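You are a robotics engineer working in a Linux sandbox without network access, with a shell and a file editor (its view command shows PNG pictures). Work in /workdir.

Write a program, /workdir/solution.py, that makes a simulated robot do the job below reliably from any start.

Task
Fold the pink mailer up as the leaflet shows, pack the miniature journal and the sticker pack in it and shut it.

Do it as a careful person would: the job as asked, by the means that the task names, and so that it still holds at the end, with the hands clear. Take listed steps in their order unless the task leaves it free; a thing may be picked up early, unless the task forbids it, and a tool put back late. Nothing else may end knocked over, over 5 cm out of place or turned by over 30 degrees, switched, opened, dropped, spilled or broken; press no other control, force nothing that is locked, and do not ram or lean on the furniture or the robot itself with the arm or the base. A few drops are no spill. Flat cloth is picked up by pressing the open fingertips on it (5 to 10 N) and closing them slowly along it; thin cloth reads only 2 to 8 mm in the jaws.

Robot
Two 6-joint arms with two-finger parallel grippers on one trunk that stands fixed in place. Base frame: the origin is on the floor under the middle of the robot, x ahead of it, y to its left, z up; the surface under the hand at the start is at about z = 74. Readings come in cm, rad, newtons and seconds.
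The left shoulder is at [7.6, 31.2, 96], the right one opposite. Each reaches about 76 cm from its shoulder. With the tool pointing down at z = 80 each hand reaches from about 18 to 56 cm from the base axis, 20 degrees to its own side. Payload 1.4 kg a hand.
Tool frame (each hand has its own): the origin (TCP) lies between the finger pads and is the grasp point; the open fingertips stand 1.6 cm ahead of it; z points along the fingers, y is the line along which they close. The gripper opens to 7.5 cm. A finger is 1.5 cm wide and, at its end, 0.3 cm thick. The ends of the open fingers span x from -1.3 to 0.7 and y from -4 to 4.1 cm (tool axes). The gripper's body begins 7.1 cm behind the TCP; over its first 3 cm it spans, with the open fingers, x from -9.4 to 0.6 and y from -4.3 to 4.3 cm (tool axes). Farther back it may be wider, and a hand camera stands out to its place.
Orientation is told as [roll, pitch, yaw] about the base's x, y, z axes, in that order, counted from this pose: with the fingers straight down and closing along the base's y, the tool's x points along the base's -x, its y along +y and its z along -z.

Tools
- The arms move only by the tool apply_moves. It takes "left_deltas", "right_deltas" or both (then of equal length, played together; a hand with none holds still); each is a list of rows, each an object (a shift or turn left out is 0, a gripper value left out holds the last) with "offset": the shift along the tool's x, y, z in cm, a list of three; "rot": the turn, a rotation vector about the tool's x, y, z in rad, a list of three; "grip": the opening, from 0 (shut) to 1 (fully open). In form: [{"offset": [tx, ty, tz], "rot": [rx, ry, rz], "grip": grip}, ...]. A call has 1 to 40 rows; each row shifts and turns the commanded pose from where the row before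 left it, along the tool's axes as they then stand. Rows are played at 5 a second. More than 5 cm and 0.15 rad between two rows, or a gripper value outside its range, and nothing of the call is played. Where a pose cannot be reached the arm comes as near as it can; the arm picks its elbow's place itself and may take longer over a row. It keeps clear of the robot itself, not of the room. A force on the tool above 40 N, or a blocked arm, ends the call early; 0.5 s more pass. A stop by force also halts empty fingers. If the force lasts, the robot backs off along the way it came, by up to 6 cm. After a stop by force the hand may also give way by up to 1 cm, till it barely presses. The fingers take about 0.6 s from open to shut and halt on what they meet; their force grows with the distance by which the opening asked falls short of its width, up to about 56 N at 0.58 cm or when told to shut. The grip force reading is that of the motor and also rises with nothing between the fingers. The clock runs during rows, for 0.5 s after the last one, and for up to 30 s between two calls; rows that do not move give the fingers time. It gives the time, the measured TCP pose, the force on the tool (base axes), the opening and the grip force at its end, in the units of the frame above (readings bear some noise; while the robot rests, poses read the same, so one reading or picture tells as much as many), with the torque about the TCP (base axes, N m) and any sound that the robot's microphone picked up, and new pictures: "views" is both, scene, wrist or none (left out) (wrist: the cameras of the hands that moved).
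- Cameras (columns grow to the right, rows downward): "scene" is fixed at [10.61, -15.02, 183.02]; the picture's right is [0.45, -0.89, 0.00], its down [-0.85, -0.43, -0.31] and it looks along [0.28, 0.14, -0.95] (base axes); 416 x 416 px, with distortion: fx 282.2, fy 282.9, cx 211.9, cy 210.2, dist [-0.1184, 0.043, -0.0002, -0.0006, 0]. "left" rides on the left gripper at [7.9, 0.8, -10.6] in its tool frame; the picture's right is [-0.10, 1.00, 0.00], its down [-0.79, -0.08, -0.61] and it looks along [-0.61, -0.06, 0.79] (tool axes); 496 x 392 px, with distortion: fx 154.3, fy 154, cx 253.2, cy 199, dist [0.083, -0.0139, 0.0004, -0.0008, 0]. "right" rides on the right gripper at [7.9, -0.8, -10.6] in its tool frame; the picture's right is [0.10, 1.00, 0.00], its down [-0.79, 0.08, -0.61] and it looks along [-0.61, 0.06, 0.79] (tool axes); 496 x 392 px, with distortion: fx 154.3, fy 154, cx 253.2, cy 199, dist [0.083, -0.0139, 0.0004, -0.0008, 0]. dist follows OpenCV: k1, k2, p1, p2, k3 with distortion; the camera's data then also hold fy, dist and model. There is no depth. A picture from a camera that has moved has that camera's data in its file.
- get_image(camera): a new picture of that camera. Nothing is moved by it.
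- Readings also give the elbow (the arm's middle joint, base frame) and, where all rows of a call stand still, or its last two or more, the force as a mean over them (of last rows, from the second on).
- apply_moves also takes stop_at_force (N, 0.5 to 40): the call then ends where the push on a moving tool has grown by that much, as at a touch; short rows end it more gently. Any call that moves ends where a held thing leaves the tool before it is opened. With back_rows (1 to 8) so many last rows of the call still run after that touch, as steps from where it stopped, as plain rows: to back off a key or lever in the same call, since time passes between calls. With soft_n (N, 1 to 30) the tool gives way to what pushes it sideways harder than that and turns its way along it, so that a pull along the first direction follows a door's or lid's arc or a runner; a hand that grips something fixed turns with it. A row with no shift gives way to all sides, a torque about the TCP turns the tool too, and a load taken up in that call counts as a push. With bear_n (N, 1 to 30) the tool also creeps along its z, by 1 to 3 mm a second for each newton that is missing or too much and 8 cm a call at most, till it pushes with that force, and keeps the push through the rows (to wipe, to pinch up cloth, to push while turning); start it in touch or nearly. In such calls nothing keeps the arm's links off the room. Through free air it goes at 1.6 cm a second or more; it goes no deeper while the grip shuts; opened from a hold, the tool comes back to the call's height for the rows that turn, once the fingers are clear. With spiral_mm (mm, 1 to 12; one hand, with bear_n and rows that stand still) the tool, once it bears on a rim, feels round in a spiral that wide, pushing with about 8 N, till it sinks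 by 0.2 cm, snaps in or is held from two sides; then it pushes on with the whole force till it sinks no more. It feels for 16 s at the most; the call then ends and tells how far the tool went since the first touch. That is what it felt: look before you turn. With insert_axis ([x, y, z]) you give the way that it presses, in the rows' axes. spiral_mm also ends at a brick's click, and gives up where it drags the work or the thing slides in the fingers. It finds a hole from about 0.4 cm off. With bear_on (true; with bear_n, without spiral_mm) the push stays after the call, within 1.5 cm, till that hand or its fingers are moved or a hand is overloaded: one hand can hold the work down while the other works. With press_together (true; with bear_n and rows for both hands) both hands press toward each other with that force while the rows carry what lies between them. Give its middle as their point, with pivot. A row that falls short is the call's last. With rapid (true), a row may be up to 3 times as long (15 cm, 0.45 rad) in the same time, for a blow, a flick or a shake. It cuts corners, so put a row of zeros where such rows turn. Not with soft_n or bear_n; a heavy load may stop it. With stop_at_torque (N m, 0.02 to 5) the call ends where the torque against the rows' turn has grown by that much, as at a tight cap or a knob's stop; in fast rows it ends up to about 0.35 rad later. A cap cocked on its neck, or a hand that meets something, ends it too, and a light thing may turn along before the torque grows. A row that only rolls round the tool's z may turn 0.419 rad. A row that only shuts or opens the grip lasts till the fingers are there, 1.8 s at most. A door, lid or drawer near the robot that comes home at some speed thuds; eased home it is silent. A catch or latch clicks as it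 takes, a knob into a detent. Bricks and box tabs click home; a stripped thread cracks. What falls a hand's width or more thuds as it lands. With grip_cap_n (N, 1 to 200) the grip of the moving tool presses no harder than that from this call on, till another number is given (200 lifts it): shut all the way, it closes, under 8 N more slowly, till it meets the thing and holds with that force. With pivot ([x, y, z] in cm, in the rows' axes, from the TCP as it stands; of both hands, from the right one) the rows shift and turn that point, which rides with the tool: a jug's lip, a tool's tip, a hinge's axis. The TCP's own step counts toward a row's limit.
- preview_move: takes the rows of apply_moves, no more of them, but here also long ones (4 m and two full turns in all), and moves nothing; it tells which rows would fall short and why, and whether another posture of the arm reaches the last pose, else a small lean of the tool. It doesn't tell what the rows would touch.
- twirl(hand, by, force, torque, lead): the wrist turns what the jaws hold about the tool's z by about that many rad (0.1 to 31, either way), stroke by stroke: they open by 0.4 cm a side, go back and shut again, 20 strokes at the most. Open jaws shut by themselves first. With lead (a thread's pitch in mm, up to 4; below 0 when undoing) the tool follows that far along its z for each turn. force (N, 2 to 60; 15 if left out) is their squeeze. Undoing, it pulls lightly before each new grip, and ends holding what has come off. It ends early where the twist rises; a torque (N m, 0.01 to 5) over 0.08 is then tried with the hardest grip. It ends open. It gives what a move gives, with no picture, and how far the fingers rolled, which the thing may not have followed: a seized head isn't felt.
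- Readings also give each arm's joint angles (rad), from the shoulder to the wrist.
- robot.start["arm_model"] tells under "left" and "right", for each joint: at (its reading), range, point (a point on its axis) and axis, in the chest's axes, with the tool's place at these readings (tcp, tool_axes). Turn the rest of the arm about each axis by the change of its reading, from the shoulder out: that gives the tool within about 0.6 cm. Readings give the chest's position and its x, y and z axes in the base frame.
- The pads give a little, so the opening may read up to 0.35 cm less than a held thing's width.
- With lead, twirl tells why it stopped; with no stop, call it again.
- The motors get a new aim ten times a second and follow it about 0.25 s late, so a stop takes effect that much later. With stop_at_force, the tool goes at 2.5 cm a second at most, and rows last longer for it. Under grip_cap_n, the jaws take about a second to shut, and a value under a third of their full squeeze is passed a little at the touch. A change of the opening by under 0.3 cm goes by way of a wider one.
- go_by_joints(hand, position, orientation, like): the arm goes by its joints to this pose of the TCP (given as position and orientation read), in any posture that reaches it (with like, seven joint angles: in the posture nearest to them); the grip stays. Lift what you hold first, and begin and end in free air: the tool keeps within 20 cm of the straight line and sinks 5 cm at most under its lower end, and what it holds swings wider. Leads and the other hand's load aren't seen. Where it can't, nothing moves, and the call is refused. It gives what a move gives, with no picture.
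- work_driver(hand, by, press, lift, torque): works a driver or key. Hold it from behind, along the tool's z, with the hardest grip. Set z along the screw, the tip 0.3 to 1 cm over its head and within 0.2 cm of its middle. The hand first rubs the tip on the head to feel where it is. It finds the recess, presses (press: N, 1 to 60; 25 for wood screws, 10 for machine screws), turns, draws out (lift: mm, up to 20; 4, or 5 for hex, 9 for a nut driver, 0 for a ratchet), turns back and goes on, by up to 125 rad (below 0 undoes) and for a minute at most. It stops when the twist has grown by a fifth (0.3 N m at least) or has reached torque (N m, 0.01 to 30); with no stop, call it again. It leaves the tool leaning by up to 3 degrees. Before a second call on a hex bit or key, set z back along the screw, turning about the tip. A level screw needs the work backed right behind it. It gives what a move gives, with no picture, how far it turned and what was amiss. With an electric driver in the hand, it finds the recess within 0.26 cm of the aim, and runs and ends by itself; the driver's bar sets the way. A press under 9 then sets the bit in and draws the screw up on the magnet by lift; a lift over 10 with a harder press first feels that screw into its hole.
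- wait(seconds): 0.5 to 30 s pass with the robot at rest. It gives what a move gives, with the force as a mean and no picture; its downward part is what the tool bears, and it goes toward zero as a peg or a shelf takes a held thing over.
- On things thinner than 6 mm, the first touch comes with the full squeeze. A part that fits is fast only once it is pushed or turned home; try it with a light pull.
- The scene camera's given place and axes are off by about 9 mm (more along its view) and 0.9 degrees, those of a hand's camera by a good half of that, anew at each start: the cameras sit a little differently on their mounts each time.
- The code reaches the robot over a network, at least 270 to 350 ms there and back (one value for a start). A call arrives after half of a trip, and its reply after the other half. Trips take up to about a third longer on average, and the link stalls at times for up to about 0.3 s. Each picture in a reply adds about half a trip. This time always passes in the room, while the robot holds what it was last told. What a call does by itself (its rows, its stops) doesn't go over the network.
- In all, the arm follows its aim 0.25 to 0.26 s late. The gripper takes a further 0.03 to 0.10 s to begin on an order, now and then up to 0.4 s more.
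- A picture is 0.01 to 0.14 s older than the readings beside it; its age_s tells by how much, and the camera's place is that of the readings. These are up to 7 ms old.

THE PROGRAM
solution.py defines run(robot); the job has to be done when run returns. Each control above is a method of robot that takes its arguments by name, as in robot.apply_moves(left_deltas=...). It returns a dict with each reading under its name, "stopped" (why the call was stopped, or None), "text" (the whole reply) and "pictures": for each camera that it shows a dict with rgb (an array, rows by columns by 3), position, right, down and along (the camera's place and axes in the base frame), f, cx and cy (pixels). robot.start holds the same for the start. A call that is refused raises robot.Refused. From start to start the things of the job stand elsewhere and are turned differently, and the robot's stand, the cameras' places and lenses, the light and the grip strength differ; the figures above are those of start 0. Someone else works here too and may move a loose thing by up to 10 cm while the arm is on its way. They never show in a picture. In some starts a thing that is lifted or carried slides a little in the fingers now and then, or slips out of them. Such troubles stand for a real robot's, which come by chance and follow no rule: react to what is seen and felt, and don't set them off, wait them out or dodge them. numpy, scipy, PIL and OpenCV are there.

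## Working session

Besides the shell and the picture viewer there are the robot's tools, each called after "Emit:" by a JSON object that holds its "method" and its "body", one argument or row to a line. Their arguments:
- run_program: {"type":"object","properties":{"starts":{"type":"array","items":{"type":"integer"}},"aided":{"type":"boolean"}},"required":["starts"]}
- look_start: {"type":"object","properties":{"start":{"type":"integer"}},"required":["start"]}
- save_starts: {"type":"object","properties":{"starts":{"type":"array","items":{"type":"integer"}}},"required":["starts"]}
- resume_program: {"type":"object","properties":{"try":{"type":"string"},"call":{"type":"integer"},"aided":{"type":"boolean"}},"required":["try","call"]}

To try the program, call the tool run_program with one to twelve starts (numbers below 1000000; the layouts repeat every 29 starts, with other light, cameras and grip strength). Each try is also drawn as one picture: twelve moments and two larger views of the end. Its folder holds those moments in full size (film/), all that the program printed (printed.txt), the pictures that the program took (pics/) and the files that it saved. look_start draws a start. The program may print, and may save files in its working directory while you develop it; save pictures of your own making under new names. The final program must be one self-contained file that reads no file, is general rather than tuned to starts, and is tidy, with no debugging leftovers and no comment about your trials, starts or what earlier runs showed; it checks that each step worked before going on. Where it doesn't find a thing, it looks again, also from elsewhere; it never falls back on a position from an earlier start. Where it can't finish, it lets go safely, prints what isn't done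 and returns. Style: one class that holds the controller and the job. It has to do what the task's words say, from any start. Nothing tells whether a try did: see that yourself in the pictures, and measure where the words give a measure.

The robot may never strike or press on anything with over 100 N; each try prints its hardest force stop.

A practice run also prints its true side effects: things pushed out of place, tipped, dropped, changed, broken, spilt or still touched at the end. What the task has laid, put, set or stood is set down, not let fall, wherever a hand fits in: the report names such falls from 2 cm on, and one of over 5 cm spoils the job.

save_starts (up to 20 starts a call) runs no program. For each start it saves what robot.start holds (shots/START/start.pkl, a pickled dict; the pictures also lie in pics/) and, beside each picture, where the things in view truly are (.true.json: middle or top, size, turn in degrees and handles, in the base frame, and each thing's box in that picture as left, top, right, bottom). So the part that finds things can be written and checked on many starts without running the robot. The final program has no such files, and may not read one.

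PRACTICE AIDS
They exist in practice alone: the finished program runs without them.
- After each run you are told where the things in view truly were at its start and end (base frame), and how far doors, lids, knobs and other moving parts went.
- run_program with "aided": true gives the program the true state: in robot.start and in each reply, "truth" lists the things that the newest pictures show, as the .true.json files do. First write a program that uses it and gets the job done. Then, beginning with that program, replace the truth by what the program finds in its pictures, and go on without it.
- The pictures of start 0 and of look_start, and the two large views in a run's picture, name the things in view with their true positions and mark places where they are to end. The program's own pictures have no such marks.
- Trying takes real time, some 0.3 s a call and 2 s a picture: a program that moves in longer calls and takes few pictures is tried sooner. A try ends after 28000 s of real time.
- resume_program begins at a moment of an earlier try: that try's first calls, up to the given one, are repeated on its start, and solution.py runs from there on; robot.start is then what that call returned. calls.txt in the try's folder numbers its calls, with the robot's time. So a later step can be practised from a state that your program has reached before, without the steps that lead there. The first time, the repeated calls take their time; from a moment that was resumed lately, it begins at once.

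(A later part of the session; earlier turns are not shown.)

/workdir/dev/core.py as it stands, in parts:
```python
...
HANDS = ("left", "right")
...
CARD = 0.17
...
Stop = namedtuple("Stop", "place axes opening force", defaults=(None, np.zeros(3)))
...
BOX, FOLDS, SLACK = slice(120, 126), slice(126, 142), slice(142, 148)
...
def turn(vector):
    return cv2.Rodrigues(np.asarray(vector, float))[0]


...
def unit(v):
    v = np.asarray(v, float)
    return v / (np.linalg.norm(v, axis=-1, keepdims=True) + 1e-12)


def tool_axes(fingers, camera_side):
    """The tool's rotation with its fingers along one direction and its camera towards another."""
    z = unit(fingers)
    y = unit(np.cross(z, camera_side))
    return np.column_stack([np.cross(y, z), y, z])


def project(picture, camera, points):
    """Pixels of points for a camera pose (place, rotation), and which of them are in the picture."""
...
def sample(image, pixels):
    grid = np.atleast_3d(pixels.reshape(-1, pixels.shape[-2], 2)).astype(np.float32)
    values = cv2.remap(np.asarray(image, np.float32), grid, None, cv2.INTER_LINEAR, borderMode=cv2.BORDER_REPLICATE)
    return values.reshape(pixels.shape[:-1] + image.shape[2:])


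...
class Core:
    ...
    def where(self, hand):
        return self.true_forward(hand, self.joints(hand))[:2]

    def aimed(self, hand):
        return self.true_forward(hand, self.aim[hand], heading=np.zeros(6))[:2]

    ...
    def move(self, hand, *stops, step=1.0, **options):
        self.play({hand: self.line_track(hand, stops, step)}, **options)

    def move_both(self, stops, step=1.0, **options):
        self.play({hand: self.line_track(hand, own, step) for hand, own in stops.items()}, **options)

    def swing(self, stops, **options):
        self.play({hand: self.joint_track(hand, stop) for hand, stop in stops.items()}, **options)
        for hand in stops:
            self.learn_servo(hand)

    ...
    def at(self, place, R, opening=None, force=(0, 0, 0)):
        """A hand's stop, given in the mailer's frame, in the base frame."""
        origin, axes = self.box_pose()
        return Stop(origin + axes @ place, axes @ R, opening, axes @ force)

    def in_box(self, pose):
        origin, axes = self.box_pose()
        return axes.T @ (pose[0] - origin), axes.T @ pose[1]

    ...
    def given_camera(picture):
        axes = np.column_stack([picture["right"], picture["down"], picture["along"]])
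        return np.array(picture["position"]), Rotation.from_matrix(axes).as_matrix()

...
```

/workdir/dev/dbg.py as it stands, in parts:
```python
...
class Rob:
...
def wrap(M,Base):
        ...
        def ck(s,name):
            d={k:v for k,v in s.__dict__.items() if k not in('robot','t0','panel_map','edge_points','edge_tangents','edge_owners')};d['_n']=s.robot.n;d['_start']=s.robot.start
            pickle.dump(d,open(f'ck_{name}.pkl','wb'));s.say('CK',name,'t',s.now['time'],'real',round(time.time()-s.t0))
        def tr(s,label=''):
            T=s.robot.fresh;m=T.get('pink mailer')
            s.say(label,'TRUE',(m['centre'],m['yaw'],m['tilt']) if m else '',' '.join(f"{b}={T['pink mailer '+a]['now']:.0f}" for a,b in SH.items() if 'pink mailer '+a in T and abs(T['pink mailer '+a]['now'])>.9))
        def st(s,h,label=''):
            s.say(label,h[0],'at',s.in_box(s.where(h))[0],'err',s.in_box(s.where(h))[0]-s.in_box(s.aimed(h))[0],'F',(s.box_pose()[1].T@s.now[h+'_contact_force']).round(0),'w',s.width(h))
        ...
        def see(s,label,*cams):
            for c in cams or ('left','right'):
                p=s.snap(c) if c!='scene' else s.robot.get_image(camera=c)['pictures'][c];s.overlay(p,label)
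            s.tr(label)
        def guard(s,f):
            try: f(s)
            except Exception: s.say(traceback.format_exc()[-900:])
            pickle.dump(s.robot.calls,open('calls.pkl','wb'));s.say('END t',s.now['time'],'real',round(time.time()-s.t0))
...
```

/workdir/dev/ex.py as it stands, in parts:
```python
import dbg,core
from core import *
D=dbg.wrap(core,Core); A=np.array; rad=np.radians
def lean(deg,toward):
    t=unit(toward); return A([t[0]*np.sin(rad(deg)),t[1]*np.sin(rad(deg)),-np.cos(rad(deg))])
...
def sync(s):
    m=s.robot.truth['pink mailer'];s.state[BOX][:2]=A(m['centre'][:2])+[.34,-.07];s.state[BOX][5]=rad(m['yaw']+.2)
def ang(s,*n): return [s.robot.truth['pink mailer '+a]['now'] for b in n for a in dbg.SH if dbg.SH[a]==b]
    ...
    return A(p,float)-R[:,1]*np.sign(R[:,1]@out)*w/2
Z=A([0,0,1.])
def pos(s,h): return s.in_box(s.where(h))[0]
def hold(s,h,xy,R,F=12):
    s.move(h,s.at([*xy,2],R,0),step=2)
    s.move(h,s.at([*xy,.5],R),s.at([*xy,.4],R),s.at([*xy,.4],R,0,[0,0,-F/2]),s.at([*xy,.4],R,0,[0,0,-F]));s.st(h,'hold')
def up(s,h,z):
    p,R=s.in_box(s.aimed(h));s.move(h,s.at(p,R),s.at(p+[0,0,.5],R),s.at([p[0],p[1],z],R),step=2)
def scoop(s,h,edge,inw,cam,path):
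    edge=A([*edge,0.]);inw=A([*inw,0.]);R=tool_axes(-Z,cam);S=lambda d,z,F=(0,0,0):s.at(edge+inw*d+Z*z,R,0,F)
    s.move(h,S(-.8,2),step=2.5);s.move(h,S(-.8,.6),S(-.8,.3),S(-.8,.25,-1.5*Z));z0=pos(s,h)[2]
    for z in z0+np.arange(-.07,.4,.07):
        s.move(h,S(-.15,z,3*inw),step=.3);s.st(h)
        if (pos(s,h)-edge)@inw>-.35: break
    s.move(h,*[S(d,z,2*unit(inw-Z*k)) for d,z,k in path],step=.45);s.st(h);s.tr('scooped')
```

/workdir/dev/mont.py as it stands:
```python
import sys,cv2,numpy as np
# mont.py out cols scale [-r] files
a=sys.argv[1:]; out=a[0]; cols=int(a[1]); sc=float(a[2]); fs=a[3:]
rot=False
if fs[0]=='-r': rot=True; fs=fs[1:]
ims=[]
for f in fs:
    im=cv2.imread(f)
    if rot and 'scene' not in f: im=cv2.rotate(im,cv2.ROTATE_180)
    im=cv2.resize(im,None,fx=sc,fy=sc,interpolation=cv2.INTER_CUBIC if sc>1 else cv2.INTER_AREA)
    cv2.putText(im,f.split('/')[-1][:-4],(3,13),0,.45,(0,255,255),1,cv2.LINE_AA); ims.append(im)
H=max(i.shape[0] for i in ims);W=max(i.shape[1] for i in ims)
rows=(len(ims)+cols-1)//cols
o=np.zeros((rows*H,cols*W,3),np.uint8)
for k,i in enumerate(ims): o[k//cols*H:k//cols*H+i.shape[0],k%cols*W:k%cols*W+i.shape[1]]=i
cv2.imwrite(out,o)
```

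View /workdir/view/a.png

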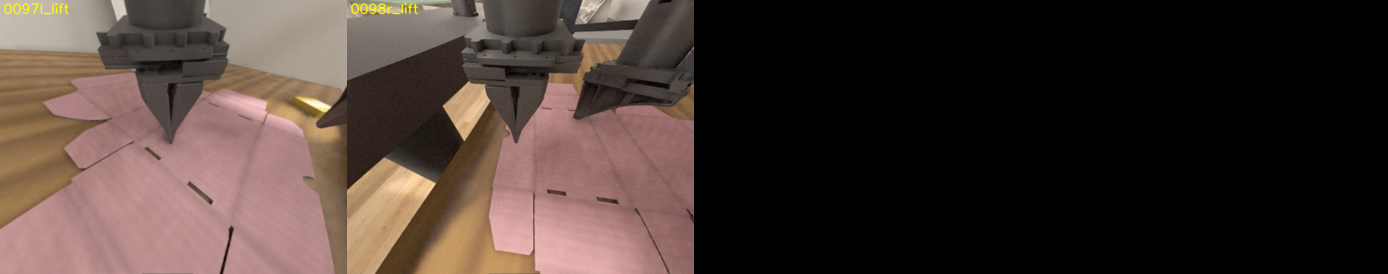

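```bash
cd /workdir; python3 - <<'E'
s=open('dev/ex.py').read()
a=s.index("def scoop")
s=s[:a]+'''def scoop(s,h,edge,inw,cam,path,w=1.4):
    edge=A([*edge,0.]);inw=A([*inw,0.]);R=tool_axes(-Z-.03*inw,cam);S=lambda d,z,w,F=(0,0,0):s.at(edge+inw*(d-w/2)+Z*z,R,w,F)
    s.move(h,S(-.7,2,0),step=2.5);s.move(h,S(-.7,.6,0),S(-.7,.3,0),S(-.7,.25,0,-3*Z));s.st(h)
    s.move(h,*[S(-.7+.55*u,.25,w*u,-3*Z+2*inw*u) for u in (.33,.66,1,1)]);s.st(h)
    s.move(h,S(-.15,.25,w,2*inw-Z),S(-.15,.25,w,2*inw),*[S(d,z,w,2*unit(inw-Z*k)) for d,z,k in path],step=.45);s.st(h);s.tr('scooped')
'''
open('dev/ex.py','w').write(s)
E
cat > solution.py <<'E'
import sys; sys.path.insert(0,'/workdir/dev')
from ex import *
def exp(s):
    R=lambda a:turn([0,0,rad(a)])@tool_axes(-Z,[0,-1,0]);h='right'
    s.swing({h:s.at([0,4,4],R(0),7.5)});s.see('a','right')
    s.move(h,s.at([0,4,.5],R(0)),s.at([0,4,.4],R(0),None,-4*Z));s.st(h);s.tr()
    s.move(h,s.at([0,4,.4],R(25),None,-4*Z));s.st(h);s.tr()
    s.move(h,s.at([0,4,.4],R(-6),None,-4*Z));s.st(h);s.tr()
    s.move(h,s.at([0,10.5,.4],R(-6),None,-4*Z));s.st(h);s.tr();up(s,h,5);sync(s)
    RL=tool_axes(lean(20,[1,0,0]),[-.3,-1,0])
    s.swing({'left':s.at([-6,3,5],RL,0),h:s.at([5,-12,5],tool_axes(-Z,[1,0,0]),0)})
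    hold(s,'left',[-6,3],RL);s.see('h','left');sync(s);s.ck('hold')
    scoop(s,'right',[5,-11.8],[0,1],[1,0,0],[(5.75-5.9*np.cos(a),.3+5.9*np.sin(a),np.tan(a)*.6) for a in rad([10,20,30,40,50])]);s.see('lift')
    P=lambda a,r=5.0:s.at([5,-5.9-r*np.cos(rad(a))-.25*np.sin(rad(a)),.3+r*np.sin(rad(a))-.25*np.cos(rad(a))],tool_axes(lean(np.interp(a,[40,140],[45,10]),[0,1,0]),[1,0,0]),0)
    s.move('right',P(35,9),P(4,8));s.see('rel')
    if ang(s,'F')[0]<8: return
    s.ck('front')
    for a in (90,120,140,160,178):
        b=ang(s,'F')[0]-8
        s.move('right',*[P(c) for c in np.linspace(max(b,8),a,8)]);s.st('right');s.see(f'a{a}','left')
        s.move('right',*[P(c) for c in np.linspace(a,a*.45-15,5)]);s.see(f'r{a}','left')
    s.robot.wait(seconds=5);s.tr('later')
def run(robot): D(robot,'/workdir/runs/013_start1/ck_cal.pkl').guard(exp)
E
```

```text
(no output)
```

Emit:
{"method": "resume_program", "body": {
  "try": "013_start1",
  "call": 85,
  "aided": true
}}

```text
start 1: the program ran to its end; ended at 216 s after 5 calls; force stops 0; side effects: mailer is still touched; picture: runs/021_start1/film.png
truly, at the start (base frame, cm): pink mailer middle [37.6, -0.7, 74.1], turned -84.0 degrees; miniature journal middle [31.5, 42.5, 74.9], turned 28.0 degrees; pink mailer inside top [38.0, -0.7, 74.3], turned -84.0 degrees; sticker pack middle [26.7, -28.2, 74.8], turned 44.0 degrees; pink mailer right front ear middle [30.2, -13.7, 74.1], turned to -0.0 degrees (shut 90.0, open 0.0); pink mailer left inner wall middle [35.6, 18.5, 74.1], turned to 0.0 degrees (shut 90.0, open 0.0); pink mailer left wall top middle [35.9, 15.3, 74.1], turned to 0.0 degrees (shut 90.0, open 0.0); pink mailer left outer wall middle [36.2, 12.0, 74.1], turned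 to -0.0 degrees (shut 90.0, open 0.0); pink mailer right outer wall middle [38.9, -13.4, 74.1], turned to -0.0 degrees (shut 90.0, open 0.0); pink mailer right wall top middle [39.2, -16.7, 74.1], turned to 0.0 degrees (shut 90.0, open 0.0); pink mailer right inner wall middle [39.6, -19.9, 74.1], turned to 0.0 degrees (shut 90.0, open 0.0); pink mailer left front ear middle [27.6, 10.4, 74.1], turned to -0.0 degrees (shut 90.0, open 0.0); pink mailer left back ear middle [45.0, 12.2, 74.1], turned to 0.0 degrees (shut 90.0, open 0.0); pink mailer front wall middle [28.8, -1.6, 74.1], turned to 0.0 degrees (shut 90.0, open 0.0); pink mailer right back ear middle [47.5, -11.8, 74.1], turned to 0.0 degrees (shut 90.0, open 0.0); pink mailer left lid wing middle [54.0, 11.9, 74.1], turned to 0.0 degrees (shut 90.0, open 0.0)
truly, at the end (base frame, cm): pink mailer middle [37.5, -0.7, 74.2], turned -84.0 degrees; miniature journal middle [31.5, 42.5, 74.9], turned 28.0 degrees; pink mailer inside top [37.9, -0.7, 74.3], turned -84.0 degrees; pink mailer back wall middle [46.3, 0.2, 74.2], turned to 0.0 degrees (shut 90.0, open 0.0); pink mailer front wall middle [28.7, -1.7, 74.2], turned to 0.0 degrees (shut 90.0, open 0.0); pink mailer right back ear middle [47.4, -11.8, 74.2], turned to 0.0 degrees (shut 90.0, open 0.0); pink mailer left back ear middle [44.8, 12.2, 74.2], turned to 0.0 degrees (shut 90.0, open 0.0); pink mailer right outer wall middle [38.8, -13.5, 74.2], turned to 0.0 degrees (shut 90.0, open 0.0); pink mailer left outer wall middle [36.1, 12.0, 74.2], turned to 0.0 degrees (shut 90.0, open 0.0); pink mailer lid middle [54.9, 1.2, 74.2], turned to -0.0 degrees (shut 90.0, open 0.0); pink mailer right wall top middle [39.2, -16.7, 74.2], turned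 to -0.0 degrees (shut 90.0, open 0.0); pink mailer left wall top middle [35.7, 15.2, 74.2], turned to -0.0 degrees (shut 90.0, open 0.0); pink mailer right front ear middle [30.1, -13.7, 74.2], turned to -0.0 degrees (shut 90.0, open 0.0); pink mailer left front ear middle [27.5, 10.3, 74.2], turned to 0.0 degrees (shut 90.0, open 0.0); pink mailer right lid wing middle [56.2, -9.6, 74.2], turned to -0.0 degrees (shut 90.0, open 0.0); pink mailer left lid wing middle [53.8, 12.0, 74.2], turned to 0.0 degrees (shut 90.0, open 0.0)
truly, parts that move: pink mailer right front ear turns from 90 (shut) to 0 (open) degrees: -0 at the start, -0 to -0 on the way, -0 at the end; pink mailer left inner wall turns from 90 (shut) to 0 (open) degrees: 0 at the start, 0 to 0 on the way, 0 at the end; pink mailer left wall top turns from 90 (shut) to 0 (open) degrees: 0 at the start, 0 to 0 on the way, -0 at the end; pink mailer left outer wall turns from 90 (shut) to 0 (open) degrees: -0 at the start, -0 to -0 on the way, 0 at the end; pink mailer right outer wall turns from 90 (shut) to 0 (open) degrees: -0 at the start, -0 to -0 on the way, 0 at the end; pink mailer right wall top turns from 90 (shut) to 0 (open) degrees: 0 at the start, 0 to 0 on the way, -0 at the end; pink mailer right inner wall turns from 90 (shut) to 0 (open) degrees: 0 at the start, 0 to 0 on the way, 0 at the end; pink mailer left front ear turns from 90 (shut) to 0 (open) degrees: -0 at the start, -0 to -0 on the way, 0 at the end
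```

```bash
cd /workdir; dev/L | cut -c1-150; dev/V 4 0.35 '*'
```

```text
/workdir/runs/021_start1
[87] a TRUE ([37.6, -0.7, 74.1], -84.0, 0) 
[88]  r at [0.19 3.75 0.57] err [ 0.18 -0.25  0.17] F [1. 2. 9.] w 7.49
[88]  TRUE ([37.6, -0.7, 74.1], -84.0, 0) 
[89]  r at [-0.2   4.96  0.54] err [-0.2   0.96  0.14] F [ 4. -6.  6.] w 7.5
[89]  TRUE ([37.5, -0.8, 74.1], -84.0, 0) 
[90]  r at [0.15 3.39 0.62] err [ 0.15 -0.61  0.22] F [-5.  8.  2.] w 7.49
[90]  TRUE ([37.5, -0.8, 74.1], -84.0, 0) 
[90] Traceback (most recent call last):
  File "/workdir/dev/dbg.py", line 63, in guard
    try: f(s)
         ~^^^
  File "solution.py", line 9, in exp
    s.move(h,s.at([0,10.5,.4],R(-6),None,-4*Z));s.st(h);s.tr();up(s,h,5);sync(s)
    ~~~~~~^^^^^^^^^^^^^^^^^^^^^^^^^^^^^^^^^^^^^
  File "/workdir/dev/core.py", line 315, in move
    self.play({hand: self.line_track(hand, stops, step)}, **options)
                     ~~~~~~~~~~~~~~~^^^^^^^^^^^^^^^^^^^
  File "/workdir/dev/core.py", line 297, in line_track
    raise Trouble(f"the {hand} hand cannot reach {np.round(stop.place, 1)}")
core.Trouble: the right hand cannot reach [48.4  0.4 74.5]
[90] END t 216.3 real 20
```

View /workdir/view/a.png

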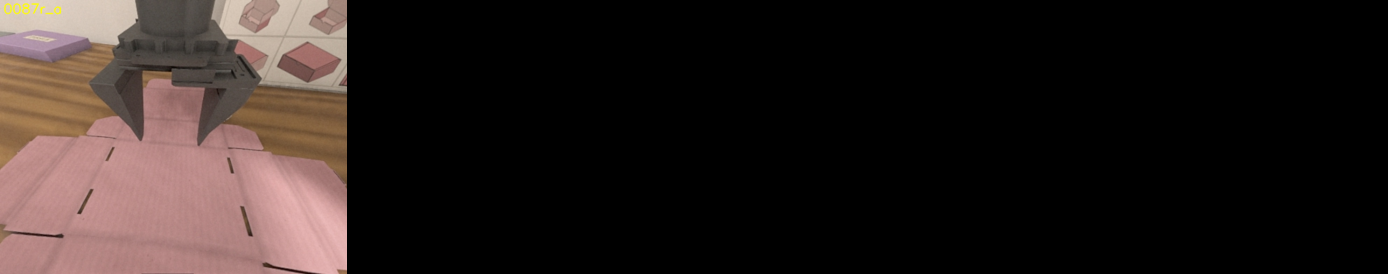

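```bash
cd /workdir; ls runs/020_start1/film; python3 dev/mont.py view/a.png 2 1.0 runs/020_start1/film/$(ls runs/020_start1/film | tail -1) runs/020_start1/film/$(ls runs/020_start1/film | tail -2|head -1); python3 - <<'E'
import pickle,numpy as np
np.set_printoptions(precision=2,suppress=True)
for i in (0,1,2,3):
    st=pickle.load(open(f'shots/{i}/start.pkl','rb'));m=st['arm_model']['right'];print(st['chest position'],np.array(m['point'])[:2].ravel())
print({k:np.array(v) for k,v in m.items()})
E
```

```text
00_202s.png
01_202s.png
02_213s.png
03_213s.png
04_213s.png
05_213s.png
06_225s.png
07_225s.png
08_225s.png
09_225s.png
10_237s.png
11_237s.png
[0.01, 0.0, 95.99] [  6.   -30.    -4.09   7.71 -31.03   0.  ]
[0.02, 0.0, 96.01] [  6.   -30.    -4.09   7.74 -29.01   0.  ]
[0.01, -0.01, 95.99] [  6.   -30.    -4.09   7.69 -31.07   0.  ]
[-0.0, -0.0, 95.98] [  6.   -30.    -4.09   7.6  -31.2    0.  ]
{'at': array([-0.64,  0.4 ,  0.  ,  1.44,  1.27,  1.57, -0.63]), 'range': array([[-2.58,  3.02],
       [-1.54,  2.06],
       [ 0.  ,  0.  ],
       [ 0.03,  3.05],
       [-1.54,  1.54],
       [ 0.03,  3.11],
       [-2.06,  2.06]]), 'point': array([[  6.  , -30.  ,  -4.09],
       [  7.6 , -31.2 ,   0.  ],
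       [  7.6 , -31.2 ,   0.  ],
       [ 15.9 , -37.44,  24.27],
       [ 36.05, -52.59,  23.36],
       [ 39.32, -55.05,  16.03],
       [ 36.21, -52.72,  12.43]]), 'axis': array([[ 0.  ,  0.  ,  1.  ],
       [ 0.6 ,  0.8 ,  0.  ],
       [ 0.  ,  0.  ,  0.  ],
       [ 0.6 ,  0.8 ,  0.  ],
       [ 0.6 ,  0.8 ,  0.  ],
       [-0.8 ,  0.6 , -0.02],
       [ 0.01, -0.01, -1.  ]]), 'slides': array([False, False, False, False, False, False, False]), 'tcp': array([ 31.99, -52.85,  -0.73]), 'tool_axes': array([[-1.  ,  0.01, -0.01],
       [ 0.01,  1.  , -0.01],
       [ 0.01, -0.01, -1.  ]])}
```

View /workdir/view/a.png

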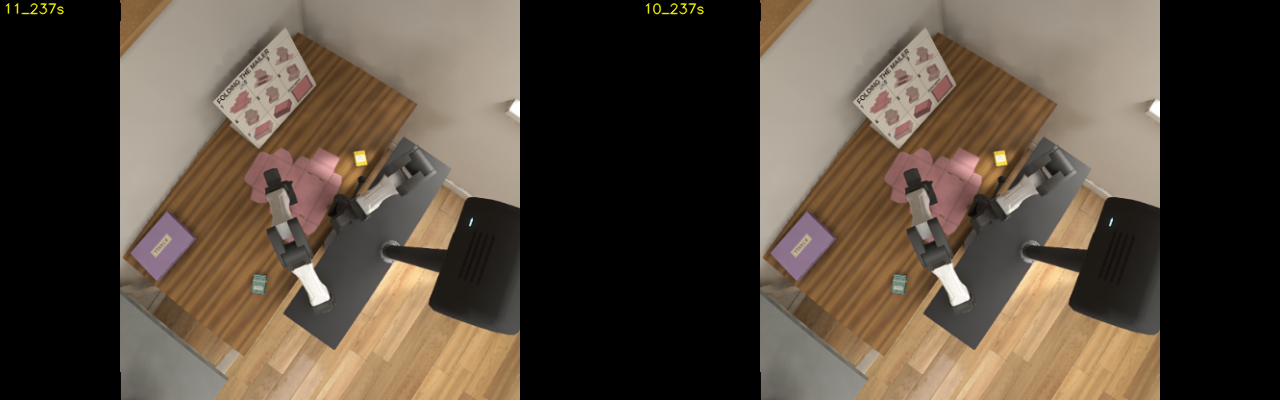

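```bash
cd /workdir; cat dev/showmos.py; python3 - <<'E'
import pickle,json,glob,numpy as np
for i in range(29):
    T={}
    for f in glob.glob(f'shots/{i}/**/*.true.json',recursive=True):
        d=json.load(open(f));d=d if isinstance(d,list) else d.get('things',d)
        for t in d: T[t['name']]=t
    print(i,*[(n.split()[-1],T[n]['centre'][:2],T[n].get('yaw')) for n in T if 'centre' in T[n] and not n.startswith('pink mailer ')])
E
```

```text
import pickle,cv2,numpy as np
M=pickle.load(open('dev/mosaic.pkl','rb')); M[:,1:]=(M[:,1:]+M[:,:0:-1])/2
im=cv2.resize(M[:,480:,:3].clip(0,255).astype(np.uint8),None,fx=2,fy=2)[...,::-1].copy()
for x in range(0,25):
  for y in range(-13,31):
    cv2.circle(im,((x+1)*40,(31-y)*40),1,(255,255,255) if x%5 or y%5 else (255,0,0),-1 if x%5 or y%5 else 3)
for x in range(0,25,1): cv2.putText(im,str(x),((x+1)*40-6,14),0,.45,(0,255,255),1)
for y in range(-13,31,1): cv2.putText(im,str(y),(2,(31-y)*40+4),0,.45,(0,255,255),1)
cv2.imwrite('view/a.png',im)
0 ('mailer', [35.0, 1.2], -55.0) ('journal', [53.3, 29.2], 120.0) ('pack', [38.1, -25.6], -54.0)
1 ('mailer', [37.6, -0.7], -84.0) ('journal', [31.5, 42.5], 28.0) ('pack', [26.7, -28.2], 44.0)
2 ('mailer', [40.0, -1.1], 38.0) ('journal', [44.2, 32.2], 25.0) ('pack', [52.2, -24.7], -94.0)
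3 ('mailer', [48.2, -3.1], -8.0) ('journal', [41.0, 36.3], -58.0) ('pack', [58.6, -33.9], -29.0)
4 ('mailer', [38.5, -7.6], -89.0) ('journal', [32.6, 30.4], 143.0) ('pack', [36.0, -39.8], 162.0)
5 ('mailer', [46.8, 11.4], -126.0) ('journal', [48.4, 36.7], 79.0) ('pack', [68.3, -16.5], 175.0)
6 ('mailer', [43.9, 9.0], -65.0) ('journal', [36.8, 37.6], 145.0) ('pack', [56.2, -26.7], 17.0)
7 ('mailer', [50.9, 7.6], 8.0) ('journal', [36.3, 47.4], 131.0) ('pack', [39.8, -9.8], 88.0)
8 ('mailer', [42.9, -7.2], 56.0) ('journal', [36.4, 22.6], 67.0) ('pack', [34.2, -37.6], 1.0)
9 ('mailer', [48.7, -9.7], -124.0) ('journal', [43.1, 18.1], 102.0) ('pack', [43.5, -37.1], -142.0)
10 ('mailer', [34.6, 4.3], -87.0) ('journal', [27.8, 41.3], 121.0) ('pack', [43.5, -25.1], -48.0)
11 ('mailer', [45.0, -7.3], -102.0) ('journal', [50.0, 31.7], 38.0) ('pack', [60.8, -34.4], 35.0)
12 ('mailer', [40.7, 9.8], -76.0) ('journal', [52.6, 38.5], 105.0) ('pack', [46.0, -18.4], 0.0)
13 ('mailer', [42.9, 12.6], -58.0) ('journal', [41.6, 52.2], -90.0) ('pack', [41.2, -16.8], -162.0)
14 ('mailer', [37.7, 7.0], -105.0) ('journal', [35.8, 38.8], 61.0) ('pack', [45.1, -34.1], -111.0) ('leaflet', [72.3, -34.8], -101.0)
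15 ('mailer', [40.4, 8.5], -101.0) ('journal', [52.4, 36.0], 58.0) ('pack', [27.4, -25.3], 143.0)
16 ('mailer', [52.5, 5.6], 137.0) ('journal', [45.4, 37.7], 140.0) ('pack', [39.7, -32.8], -20.0)
17 ('mailer', [49.8, 16.3], -136.0) ('journal', [52.7, 42.5], 81.0) ('pack', [45.1, -12.7], 104.0)
18 ('mailer', [47.5, -2.5], -162.0) ('journal', [35.2, 39.6], 84.0) ('pack', [41.7, -37.3], 4.0)
19 ('mailer', [47.3, -3.7], -127.0) ('journal', [33.2, 25.5], -7.0) ('pack', [44.8, -48.2], -153.0)
20 ('mailer', [41.9, 11.4], -149.0) ('journal', [30.5, 33.4], -1.0) ('pack', [35.3, -18.5], 173.0)
21 ('mailer', [48.1, -1.0], -55.0) ('journal', [48.6, 37.7], -69.0) ('pack', [37.0, -28.1], -89.0)
22 ('mailer', [35.2, -16.9], -53.0) ('journal', [39.7, 18.7], -74.0) ('pack', [28.0, -37.6], -175.0)
23 ('mailer', [51.5, 2.1], 8.0) ('journal', [32.0, 47.2], 40.0) ('pack', [43.4, -35.8], 7.0)
24 ('mailer', [46.7, 14.2], -157.0) ('journal', [43.5, 35.7], -124.0) ('pack', [41.0, -27.1], 163.0)
25 ('mailer', [47.8, 11.6], -173.0) ('journal', [42.5, 31.3], -128.0) ('pack', [37.3, -22.1], -98.0)
26 ('mailer', [44.6, -0.7], -56.0) ('journal', [42.0, 27.1], 132.0) ('pack', [56.2, -33.2], 163.0)
27 ('mailer', [43.8, -5.7], -54.0) ('journal', [37.8, 27.7], 101.0) ('pack', [37.1, -34.4], 58.0)
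28 ('mailer', [44.7, 1.8], -83.0) ('journal', [44.5, 45.1], -84.0) ('pack', [32.1, -39.2], -132.0)
```

```bash
cd /workdir; cat > dev/tops.py <<'E'
import sys; sys.path.insert(0,'dev')
from core import *
import pickle
T=[]
for i in range(30):
    st=pickle.load(open(f'shots/{i}/start.pkl','rb'));p=st['pictures']['scene']
    X,Y=np.meshgrid(np.arange(95,10,-.5),np.arange(65,-65,-.5),indexing='ij');P=np.stack([X,Y,0*X+74],-1)
    uv,ok=project(p,Core.given_camera(p),P);im=(sample(p['rgb'],uv)*ok[...,None]).astype(np.uint8)[...,::-1].copy()
    for x in (20,30,40,70):
        for y in range(-60,61,10): cv2.circle(im,((65-y)*2,(95-x)*2),1,(0,255,0) if y else (255,255,0),-1)
    cv2.putText(im,str(i),(2,14),0,.5,(0,255,255),2);T.append(im)
cv2.imwrite('view/a.png',np.vstack([np.hstack(T[k:k+6]) for k in range(0,30,6)]))
E
python3 dev/tops.py
```

```text
(no output)
```

View /workdir/view/a.png

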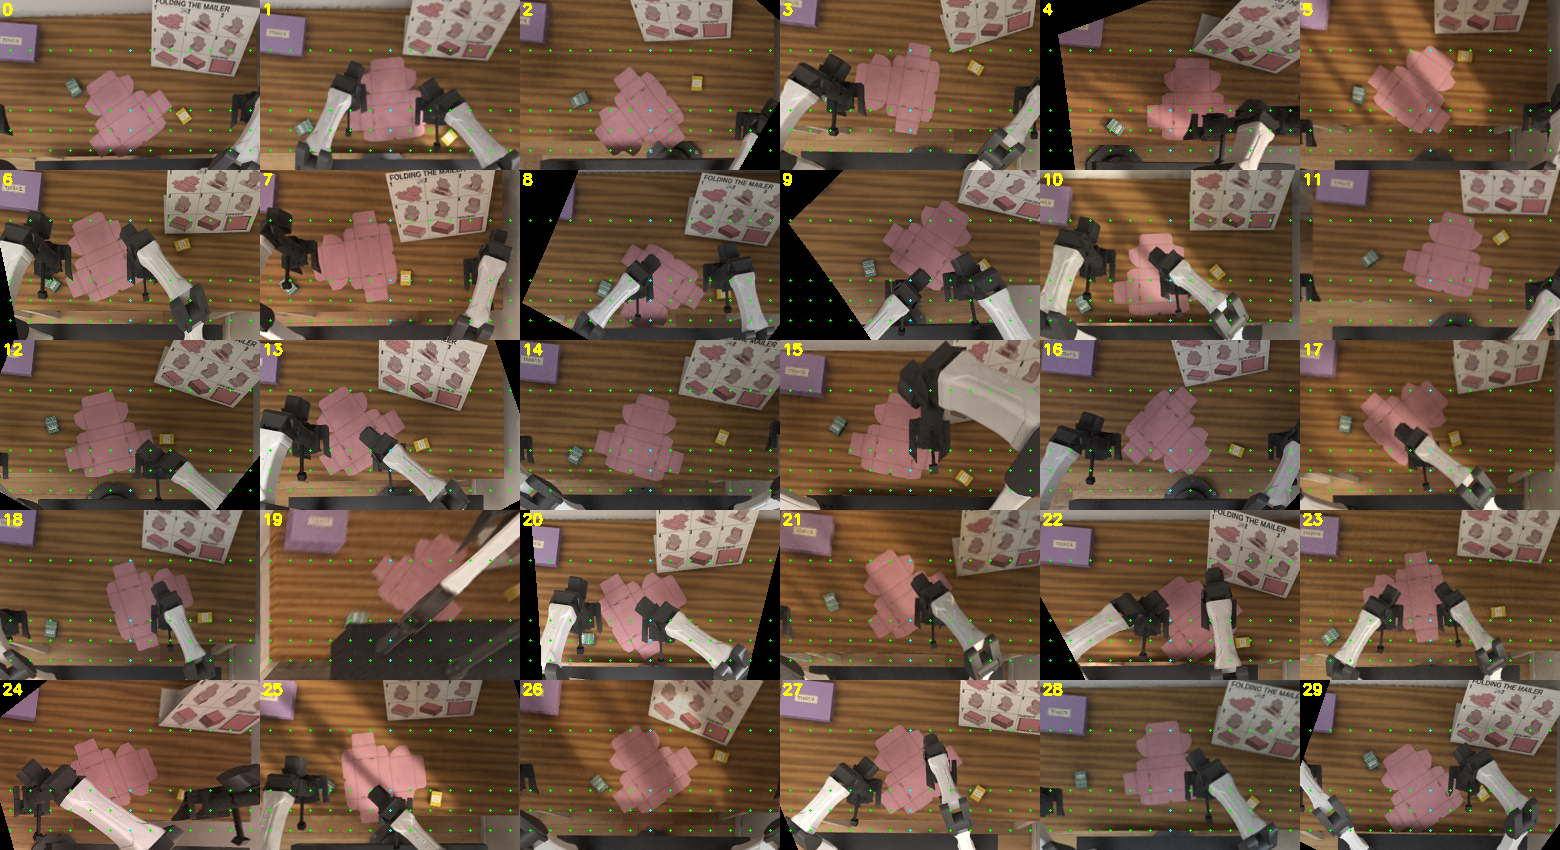

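```bash
cd /workdir; cat > dev/job.py <<'E'
from core import *
import core

X, Y, Z = np.eye(3)
SIDE = {"left": -1, "right": 1}
OTHER = {"left": "right", "right": "left"}
TOUCH = 0.22


def sin(degrees):
    return np.sin(np.radians(degrees))


def cos(degrees):
    return np.cos(np.radians(degrees))


class Job(Core):
    def stop(self, hand, place, tilt, opening=0.0, force=(0, 0, 0), ground=False):
        """A stop in the mailer's frame, with x towards the hand's own side.

        tilt: degrees by which the fingers point inwards and towards the lid, and by which the
        camera is swung from the front wall to the hand's own side.
        ground: the height is that of the lowest corner of the fingertips over what they touch.
        """
        mirror, (inward, forward, spin) = np.array([SIDE[hand], 1, 1]), np.radians(tilt)
        R = turn(X * forward) @ turn(Y * inward * SIDE[hand]) @ turn(Z * spin * SIDE[hand]) @ tool_axes(-Z, -Y)
        lift = ground * (TOUCH + 0.5 * abs(R[2, 0]))
        return self.at(mirror * place + lift * Z, R, opening, mirror * force)

    def place_of(self, hand):
        return self.in_box(self.where(hand))[0] * [SIDE[hand], 1, 1]

    def press(self, hand, spot, tilt, force=12):
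        self.move(hand, self.stop(hand, [*spot, 1.5], tilt, ground=True), step=2.5)
        self.move(hand, *[self.stop(hand, [*spot, z], tilt, 0, -Z * force * share, True)
                          for z, share in ((0.3, 0), (CARD, 0), (CARD, 0.3), (CARD, 1))])

    def rise(self, hand, height):
        place, R = self.aimed(hand)
        self.move(hand, Stop(place, R), Stop(place + 0.5 * Z, R), Stop(np.r_[place[:2], self.state[BOX][2] + height], R), step=2.5)

    def scoop(self, hand, edge, inward, tilt, path):
        """Sets the fingers on the table by an edge, spreads them against it and carries it up by friction."""
        edge, inward, spread = np.r_[edge, 0], np.r_[inward, 0], 1.4

        def at(depth, z, opening=0.0, force=0 * Z):
            return self.stop(hand, edge + inward * (depth - opening / 2) + z * Z, tilt, opening, force, True)

        self.move(hand, at(-0.7, 1.5), step=2.5)
        self.move(hand, at(-0.7, 0.35), at(-0.7, 0.05), at(-0.7, 0, 0, -3 * Z))
        self.st(hand)
        self.move(hand, *[at(0.55 * u - 0.7, 0, spread * u, 2 * u * inward - 3 * Z) for u in (0.33, 0.66, 1, 1)])
        self.st(hand)
        self.move(hand, at(-0.15, 0, spread, 2 * inward - Z), at(-0.15, 0, spread, 2 * inward),
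                  *[at(depth - 0.15, z, spread, 2 * unit(inward * z - depth * Z)) for depth, z in path], step=0.45)
        self.st(hand);self.tr('scooped')
E
python3 - <<'E'
s=open('/workdir/dev/ex.py').read()
s=s.replace("import dbg,core\nfrom core import *\nD=dbg.wrap(core,Core)","import dbg,core\nfrom job import *\nD=dbg.wrap(core,Job)")
s=s[:s.index("Z=A([0,0,1.])")]
open('/workdir/dev/ex.py','w').write(s)
E
cat > solution.py <<'E'
import sys; sys.path.insert(0,'/workdir/dev')
from ex import *
def exp(s):
    T=(12,12,30)
    s.swing({h:s.stop(h,[12,0,4],T) for h in HANDS});s.see('a','right')
    s.move_both({h:[s.stop(h,[12,0,z],T,0,-Z*f,True) for z,f in ((.5,0),(.17,0),(.17,4))] for h in HANDS})
    s.state[BOX][[0,1,5]]=[41.5,0,-np.pi/2]
    s.move_both({h:[s.stop(h,[12,0,.17],T,0,-Z*4,True)] for h in HANDS});s.st('left');s.st('right');s.tr()
    for h in HANDS: s.rise(h,4)
    s.tr();sync(s);s.ck('placed');h='right'
    s.swing({h:s.stop(h,[4,-12,4],(15,0,90))})
    s.press('left',[-6,3],(20,0,30)) if 0 else s.press('left',[6,3],(20,5,60));s.see('h','left');sync(s);s.ck('hold')
    s.scoop(h,[4,-11.8],[0,1],(15,-2,90),[(5.9-5.9*cos(a),5.9*sin(a)) for a in (10,20,30,40,50)]);s.see('lift')
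    P=lambda a,r=5.0,w=0:s.stop(h,[4,-5.9-r*cos(a)-.25*sin(a)-w/2,.1+r*sin(a)-.1*cos(a)],(15,np.interp(a,[50,60,100,150],[0,25,25,10]),90),w,ground=True)
    s.move(h,P(55,5.5,.7),P(60,4.7),step=.4);s.st(h);s.see('slid')
    if ang(s,'F')[0]<30: return
    for a in (90,120,140,160,178):
        b=ang(s,'F')[0]-8
        s.move('right',*[P(c) for c in np.linspace(max(b,8),a,8)]);s.st('right');s.see(f'a{a}','left')
        s.move('right',*[P(c) for c in np.linspace(a,a*.45-15,5)]);s.see(f'r{a}','left')
    s.robot.wait(seconds=5);s.tr('later')
def run(robot): D(robot,'/workdir/runs/013_start1/ck_cal.pkl').guard(exp)
E
```

```text
(no output)
```

Emit:
{"method": "resume_program", "body": {
  "try": "013_start1",
  "call": 85,
  "aided": true
}}

```text
start 1: the program ran to its end; ended at 239 s after 19 calls; force stops 0; side effects: mailer is still touched; picture: runs/022_start1/film.png
truly, at the start (base frame, cm): pink mailer middle [37.6, -0.7, 74.1], turned -84.0 degrees; miniature journal middle [31.5, 42.5, 74.9], turned 28.0 degrees; pink mailer inside top [38.0, -0.7, 74.3], turned -84.0 degrees; sticker pack middle [26.7, -28.2, 74.8], turned 44.0 degrees; pink mailer right front ear middle [30.2, -13.7, 74.1], turned to -0.0 degrees (shut 90.0, open 0.0); pink mailer left inner wall middle [35.6, 18.5, 74.1], turned to 0.0 degrees (shut 90.0, open 0.0); pink mailer left wall top middle [35.9, 15.3, 74.1], turned to 0.0 degrees (shut 90.0, open 0.0); pink mailer left outer wall middle [36.2, 12.0, 74.1], turned to -0.0 degrees (shut 90.0, open 0.0); pink mailer right outer wall middle [38.9, -13.4, 74.1], turned to -0.0 degrees (shut 90.0, open 0.0); pink mailer right wall top middle [39.2, -16.7, 74.1], turned to 0.0 degrees (shut 90.0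, open 0.0); pink mailer right inner wall middle [39.6, -19.9, 74.1], turned to 0.0 degrees (shut 90.0, open 0.0); pink mailer left front ear middle [27.6, 10.4, 74.1], turned to -0.0 degrees (shut 90.0, open 0.0); pink mailer left back ear middle [45.0, 12.2, 74.1], turned to 0.0 degrees (shut 90.0, open 0.0); pink mailer front wall middle [28.8, -1.6, 74.1], turned to 0.0 degrees (shut 90.0, open 0.0); pink mailer right back ear middle [47.5, -11.8, 74.1], turned to 0.0 degrees (shut 90.0, open 0.0); pink mailer left lid wing middle [54.0, 11.9, 74.1], turned to 0.0 degrees (shut 90.0, open 0.0)
truly, at the end (base frame, cm): pink mailer middle [38.6, -0.5, 74.1], turned -86.0 degrees; miniature journal middle [31.5, 42.5, 74.9], turned 28.0 degrees; pink mailer inside top [39.0, -0.5, 74.3], turned -86.0 degrees; sticker pack middle [26.7, -28.2, 74.8], turned 44.0 degrees; pink mailer front wall middle [29.8, -1.1, 74.2], turned to 0.1 degrees (shut 90.0, open 0.0); pink mailer left outer wall middle [37.7, 12.3, 74.2], turned to 0.1 degrees (shut 90.0, open 0.0); pink mailer left back ear middle [46.5, 12.1, 74.2], turned to 0.0 degrees (shut 90.0, open 0.0); pink mailer back wall middle [47.4, 0.1, 74.1], turned to 0.0 degrees (shut 90.0, open 0.0); pink mailer right front ear middle [30.7, -13.2, 74.2], turned to 0.0 degrees (shut 90.0, open 0.0); pink mailer left wall top middle [37.5, 15.5, 74.2], turned to 0.2 degrees (shut 90.0, open 0.0); pink mailer left front ear middle [29.1, 11.0, 74.2], turned to 0.0 degrees (shut 90.0, open 0.0); pink mailer left inner wall middle [37.3, 18.8, 74.2], turned to -0.0 degrees (shut 90.0, open 0.0); pink mailer right outer wall middle [39.4, -13.3, 74.2], turned to 0.1 degrees (shut 90.0, open 0.0); pink mailer left lid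 wing middle [55.5, 11.5, 74.2], turned to 0.0 degrees (shut 90.0, open 0.0); pink mailer right wall top middle [39.7, -16.6, 74.2], turned to 0.1 degrees (shut 90.0, open 0.0); pink mailer lid middle [56.1, 0.7, 74.2], turned to -0.0 degrees (shut 90.0, open 0.0)
truly, parts that move: pink mailer right front ear turns from 90 (shut) to 0 (open) degrees: -0 at the start, -0 to -0 on the way, 0 at the end; pink mailer left inner wall turns from 90 (shut) to 0 (open) degrees: 0 at the start, 0 to 0 on the way, -0 at the end; pink mailer left wall top turns from 90 (shut) to 0 (open) degrees: 0 at the start, 0 to 0.2 on the way, 0.2 at the end; pink mailer left outer wall turns from 90 (shut) to 0 (open) degrees: -0 at the start, -0 to 0.1 on the way, 0.1 at the end; pink mailer right outer wall turns from 90 (shut) to 0 (open) degrees: -0 at the start, -0 to 0.1 on the way, 0.1 at the end; pink mailer right wall top turns from 90 (shut) to 0 (open) degrees: 0 at the start, 0 to 0.1 on the way, 0.1 at the end; pink mailer right inner wall turns from 90 (shut) to 0 (open) degrees: 0 at the start, 0 to 0 on the way, 0 at the end; pink mailer left front ear turns from 90 (shut) to 0 (open) degrees: -0 at the start, -0 to -0 on the way, 0 at the end
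```

```bash
cd /workdir; dev/L | cut -c1-150; dev/V 4 0.35 '*'
```

```text
/workdir/runs/022_start1
[87] a TRUE ([37.6, -0.7, 74.1], -84.0, 0) 
[89]  l at [-11.8   -3.5    0.52] err [ 0.2  -3.5  -0.01] F [-0. -9. 10.] w 0.0
[89]  r at [12.66 -2.05  0.52] err [ 0.66 -2.06 -0.01] F [ 1. -8. 10.] w 0.0
[89]  TRUE ([38.3, -0.6, 74.1], -86.0, 0) 
[91]  TRUE ([38.6, -0.5, 74.2], -86.0, 0) 
[91] CK placed t 216.3 real 22
[95] h TRUE ([38.6, -0.5, 74.1], -86.0, 0) 
[95] CK hold t 224.2 real 33
[97]  r at [  3.98 -12.75   0.42] err [-0.02 -0.26  0.07] F [0. 1. 7.] w 0.0
[98]  r at [  4.03 -13.42   0.44] err [ 0.03 -0.78  0.09] F [0. 0. 8.] w 1.35
[99]  r at [ 3.49 -9.59  4.94] err [-0.51  0.95  0.07] F [-1. -2. -5.] w 1.38
[99] scooped TRUE ([38.6, -0.5, 74.1], -86.0, 0) 
[101] lift TRUE ([38.6, -0.5, 74.1], -86.0, 0) 
[102]  r at [ 3.92 -8.51  4.55] err [-0.08 -0.05  0.09] F [-3.  4. -1.] w 0.09
[104] slid TRUE ([38.6, -0.5, 74.1], -86.0, 0) 
[104] END t 237.3 real 63
```

View /workdir/view/a.png

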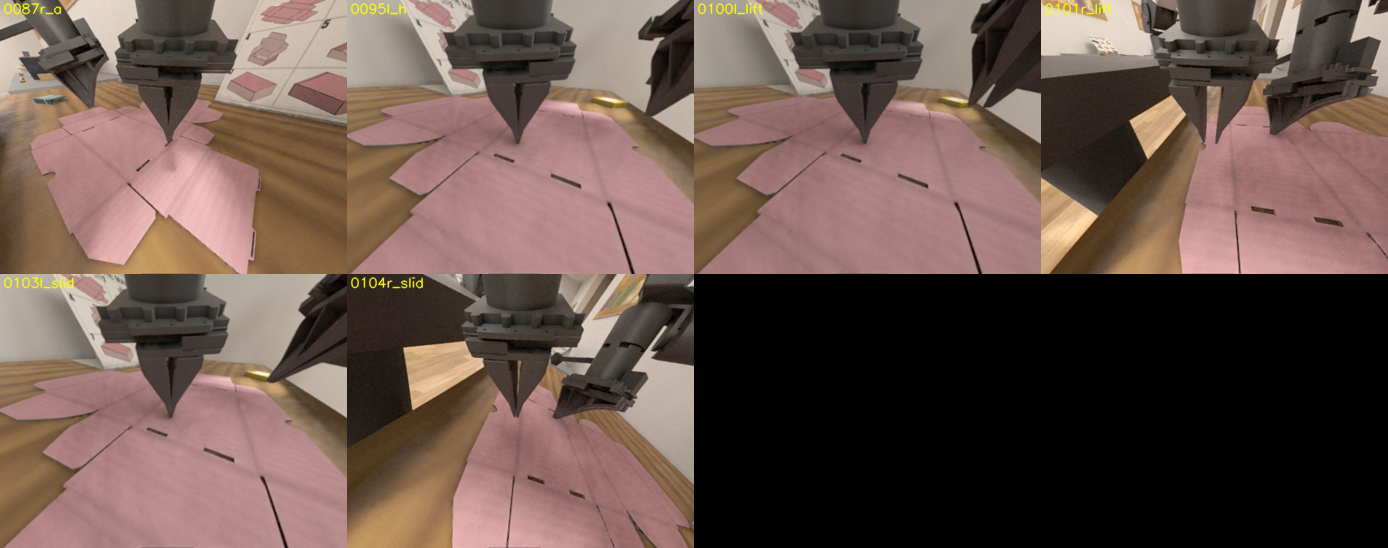

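```bash
cd /workdir; python3 - <<'E'
s=open('/workdir/dev/job.py').read()
s=s[:s.index("    def scoop")]+'''    def scoop(self, hand, edge, inward, tilt, path):
        """Trails the fingertips over the table against an edge and carries it up by friction."""
        edge, inward = np.r_[edge, 0], np.r_[inward, 0]

        def at(depth, z, force=0 * Z):
            return self.stop(hand, edge + inward * (depth - 0.15) + z * Z, tilt, 0, force, True)

        self.move(hand, at(-0.6, 1.5), step=2.5)
        self.move(hand, at(-0.6, 0.35), at(-0.6, 0.05), at(-0.6, 0, -2.5 * Z))
        self.st(hand)
        for down in (2.0, 1.3, 0.6, 0, -0.7):
            self.move(hand, *[at(0, 0, 4.5 * inward - down * Z)] * 2, step=0.2)
            self.st(hand)
            if (self.place_of(hand) - edge) @ inward > -0.3:
                break
        self.move(hand, at(0, 0, 3 * inward),
                  *[at(depth, z, 2.5 * unit(inward * z - depth * Z)) for depth, z in path], step=0.45)
        self.st(hand);self.tr('scooped')
'''
open('/workdir/dev/job.py','w').write(s)
E
cat > solution.py <<'E'
import sys; sys.path.insert(0,'/workdir/dev')
from ex import *
def exp(s):
    h='right'
    s.scoop(h,[4,-11.8],[0,1],(15,-8,90),[(5.9-5.9*cos(a),5.9*sin(a)) for a in (10,20,30,40,50)]);s.see('lift')
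    P=lambda a,r=5.0,w=0:s.stop(h,[4,-5.9-r*cos(a)-.25*sin(a)-w/2,.1+r*sin(a)-.1*cos(a)],(15,np.interp(a,[50,60,100,150],[0,25,25,10]),90),w,ground=True)
    s.move(h,P(55,5.3),P(60,4.7),step=.4);s.st(h);s.see('slid')
    if ang(s,'F')[0]<30: return
    for a in (90,120,140,160,178):
        b=ang(s,'F')[0]-8
        s.move('right',*[P(c) for c in np.linspace(max(b,8),a,8)]);s.st('right');s.see(f'a{a}','left')
        s.move('right',*[P(c) for c in np.linspace(a,a*.45-15,5)]);s.see(f'r{a}','left')
    s.robot.wait(seconds=5);s.tr('later')
def run(robot): D(robot,'/workdir/runs/022_start1/ck_hold.pkl').guard(exp)
E
```

```text
(no output)
```

Emit:
{"method": "resume_program", "body": {
  "try": "022_start1",
  "call": 95,
  "aided": true
}}

```text
start 1: the program ran to its end; ended at 238 s after 9 calls; force stops 0; side effects: mailer is still touched; picture: runs/023_start1/film.png
truly, at the start (base frame, cm): pink mailer middle [37.6, -0.7, 74.1], turned -84.0 degrees; miniature journal middle [31.5, 42.5, 74.9], turned 28.0 degrees; pink mailer inside top [38.0, -0.7, 74.3], turned -84.0 degrees; sticker pack middle [26.7, -28.2, 74.8], turned 44.0 degrees; pink mailer right front ear middle [30.2, -13.7, 74.1], turned to -0.0 degrees (shut 90.0, open 0.0); pink mailer left inner wall middle [35.6, 18.5, 74.1], turned to 0.0 degrees (shut 90.0, open 0.0); pink mailer left wall top middle [35.9, 15.3, 74.1], turned to 0.0 degrees (shut 90.0, open 0.0); pink mailer left outer wall middle [36.2, 12.0, 74.1], turned to -0.0 degrees (shut 90.0, open 0.0); pink mailer right outer wall middle [38.9, -13.4, 74.1], turned to -0.0 degrees (shut 90.0, open 0.0); pink mailer right wall top middle [39.2, -16.7, 74.1], turned to 0.0 degrees (shut 90.0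, open 0.0); pink mailer right inner wall middle [39.6, -19.9, 74.1], turned to 0.0 degrees (shut 90.0, open 0.0); pink mailer left front ear middle [27.6, 10.4, 74.1], turned to -0.0 degrees (shut 90.0, open 0.0); pink mailer left back ear middle [45.0, 12.2, 74.1], turned to 0.0 degrees (shut 90.0, open 0.0); pink mailer front wall middle [28.8, -1.6, 74.1], turned to 0.0 degrees (shut 90.0, open 0.0); pink mailer right back ear middle [47.5, -11.8, 74.1], turned to 0.0 degrees (shut 90.0, open 0.0); pink mailer left lid wing middle [54.0, 11.9, 74.1], turned to 0.0 degrees (shut 90.0, open 0.0)
truly, at the end (base frame, cm): pink mailer middle [38.6, -0.5, 74.1], turned -86.0 degrees; miniature journal middle [31.5, 42.5, 74.9], turned 28.0 degrees; pink mailer inside top [39.0, -0.5, 74.3], turned -86.0 degrees; sticker pack middle [26.7, -28.2, 74.8], turned 44.0 degrees; pink mailer front wall middle [29.8, -1.1, 74.2], turned to 1.0 degrees (shut 90.0, open 0.0); pink mailer left outer wall middle [37.8, 12.3, 74.2], turned to 0.1 degrees (shut 90.0, open 0.0); pink mailer left back ear middle [46.5, 12.2, 74.2], turned to 0.0 degrees (shut 90.0, open 0.0); pink mailer back wall middle [47.5, 0.1, 74.1], turned to 0.0 degrees (shut 90.0, open 0.0); pink mailer right front ear middle [30.7, -13.2, 74.2], turned to 0.0 degrees (shut 90.0, open 0.0); pink mailer left wall top middle [37.5, 15.5, 74.2], turned to 0.2 degrees (shut 90.0, open 0.0); pink mailer left front ear middle [29.1, 11.0, 74.2], turned to 0.0 degrees (shut 90.0, open 0.0); pink mailer left inner wall middle [37.3, 18.8, 74.2], turned to -0.0 degrees (shut 90.0, open 0.0); pink mailer right outer wall middle [39.5, -13.3, 74.2], turned to 0.1 degrees (shut 90.0, open 0.0); pink mailer left lid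 wing middle [55.5, 11.5, 74.2], turned to 0.0 degrees (shut 90.0, open 0.0); pink mailer right wall top middle [39.7, -16.6, 74.2], turned to 0.1 degrees (shut 90.0, open 0.0); pink mailer lid middle [56.1, 0.7, 74.2], turned to -0.0 degrees (shut 90.0, open 0.0)
truly, parts that move: pink mailer right front ear turns from 90 (shut) to 0 (open) degrees: -0 at the start, -0 to -0 on the way, 0 at the end; pink mailer left inner wall turns from 90 (shut) to 0 (open) degrees: 0 at the start, 0 to 0 on the way, -0 at the end; pink mailer left wall top turns from 90 (shut) to 0 (open) degrees: 0 at the start, 0 to 0.2 on the way, 0.2 at the end; pink mailer left outer wall turns from 90 (shut) to 0 (open) degrees: -0 at the start, -0 to 0.1 on the way, 0.1 at the end; pink mailer right outer wall turns from 90 (shut) to 0 (open) degrees: -0 at the start, -0 to 0.1 on the way, 0.1 at the end; pink mailer right wall top turns from 90 (shut) to 0 (open) degrees: 0 at the start, 0 to 0.1 on the way, 0.1 at the end; pink mailer right inner wall turns from 90 (shut) to 0 (open) degrees: 0 at the start, 0 to 0 on the way, 0 at the end; pink mailer left front ear turns from 90 (shut) to 0 (open) degrees: -0 at the start, -0 to -0 on the way, 0 at the end
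```

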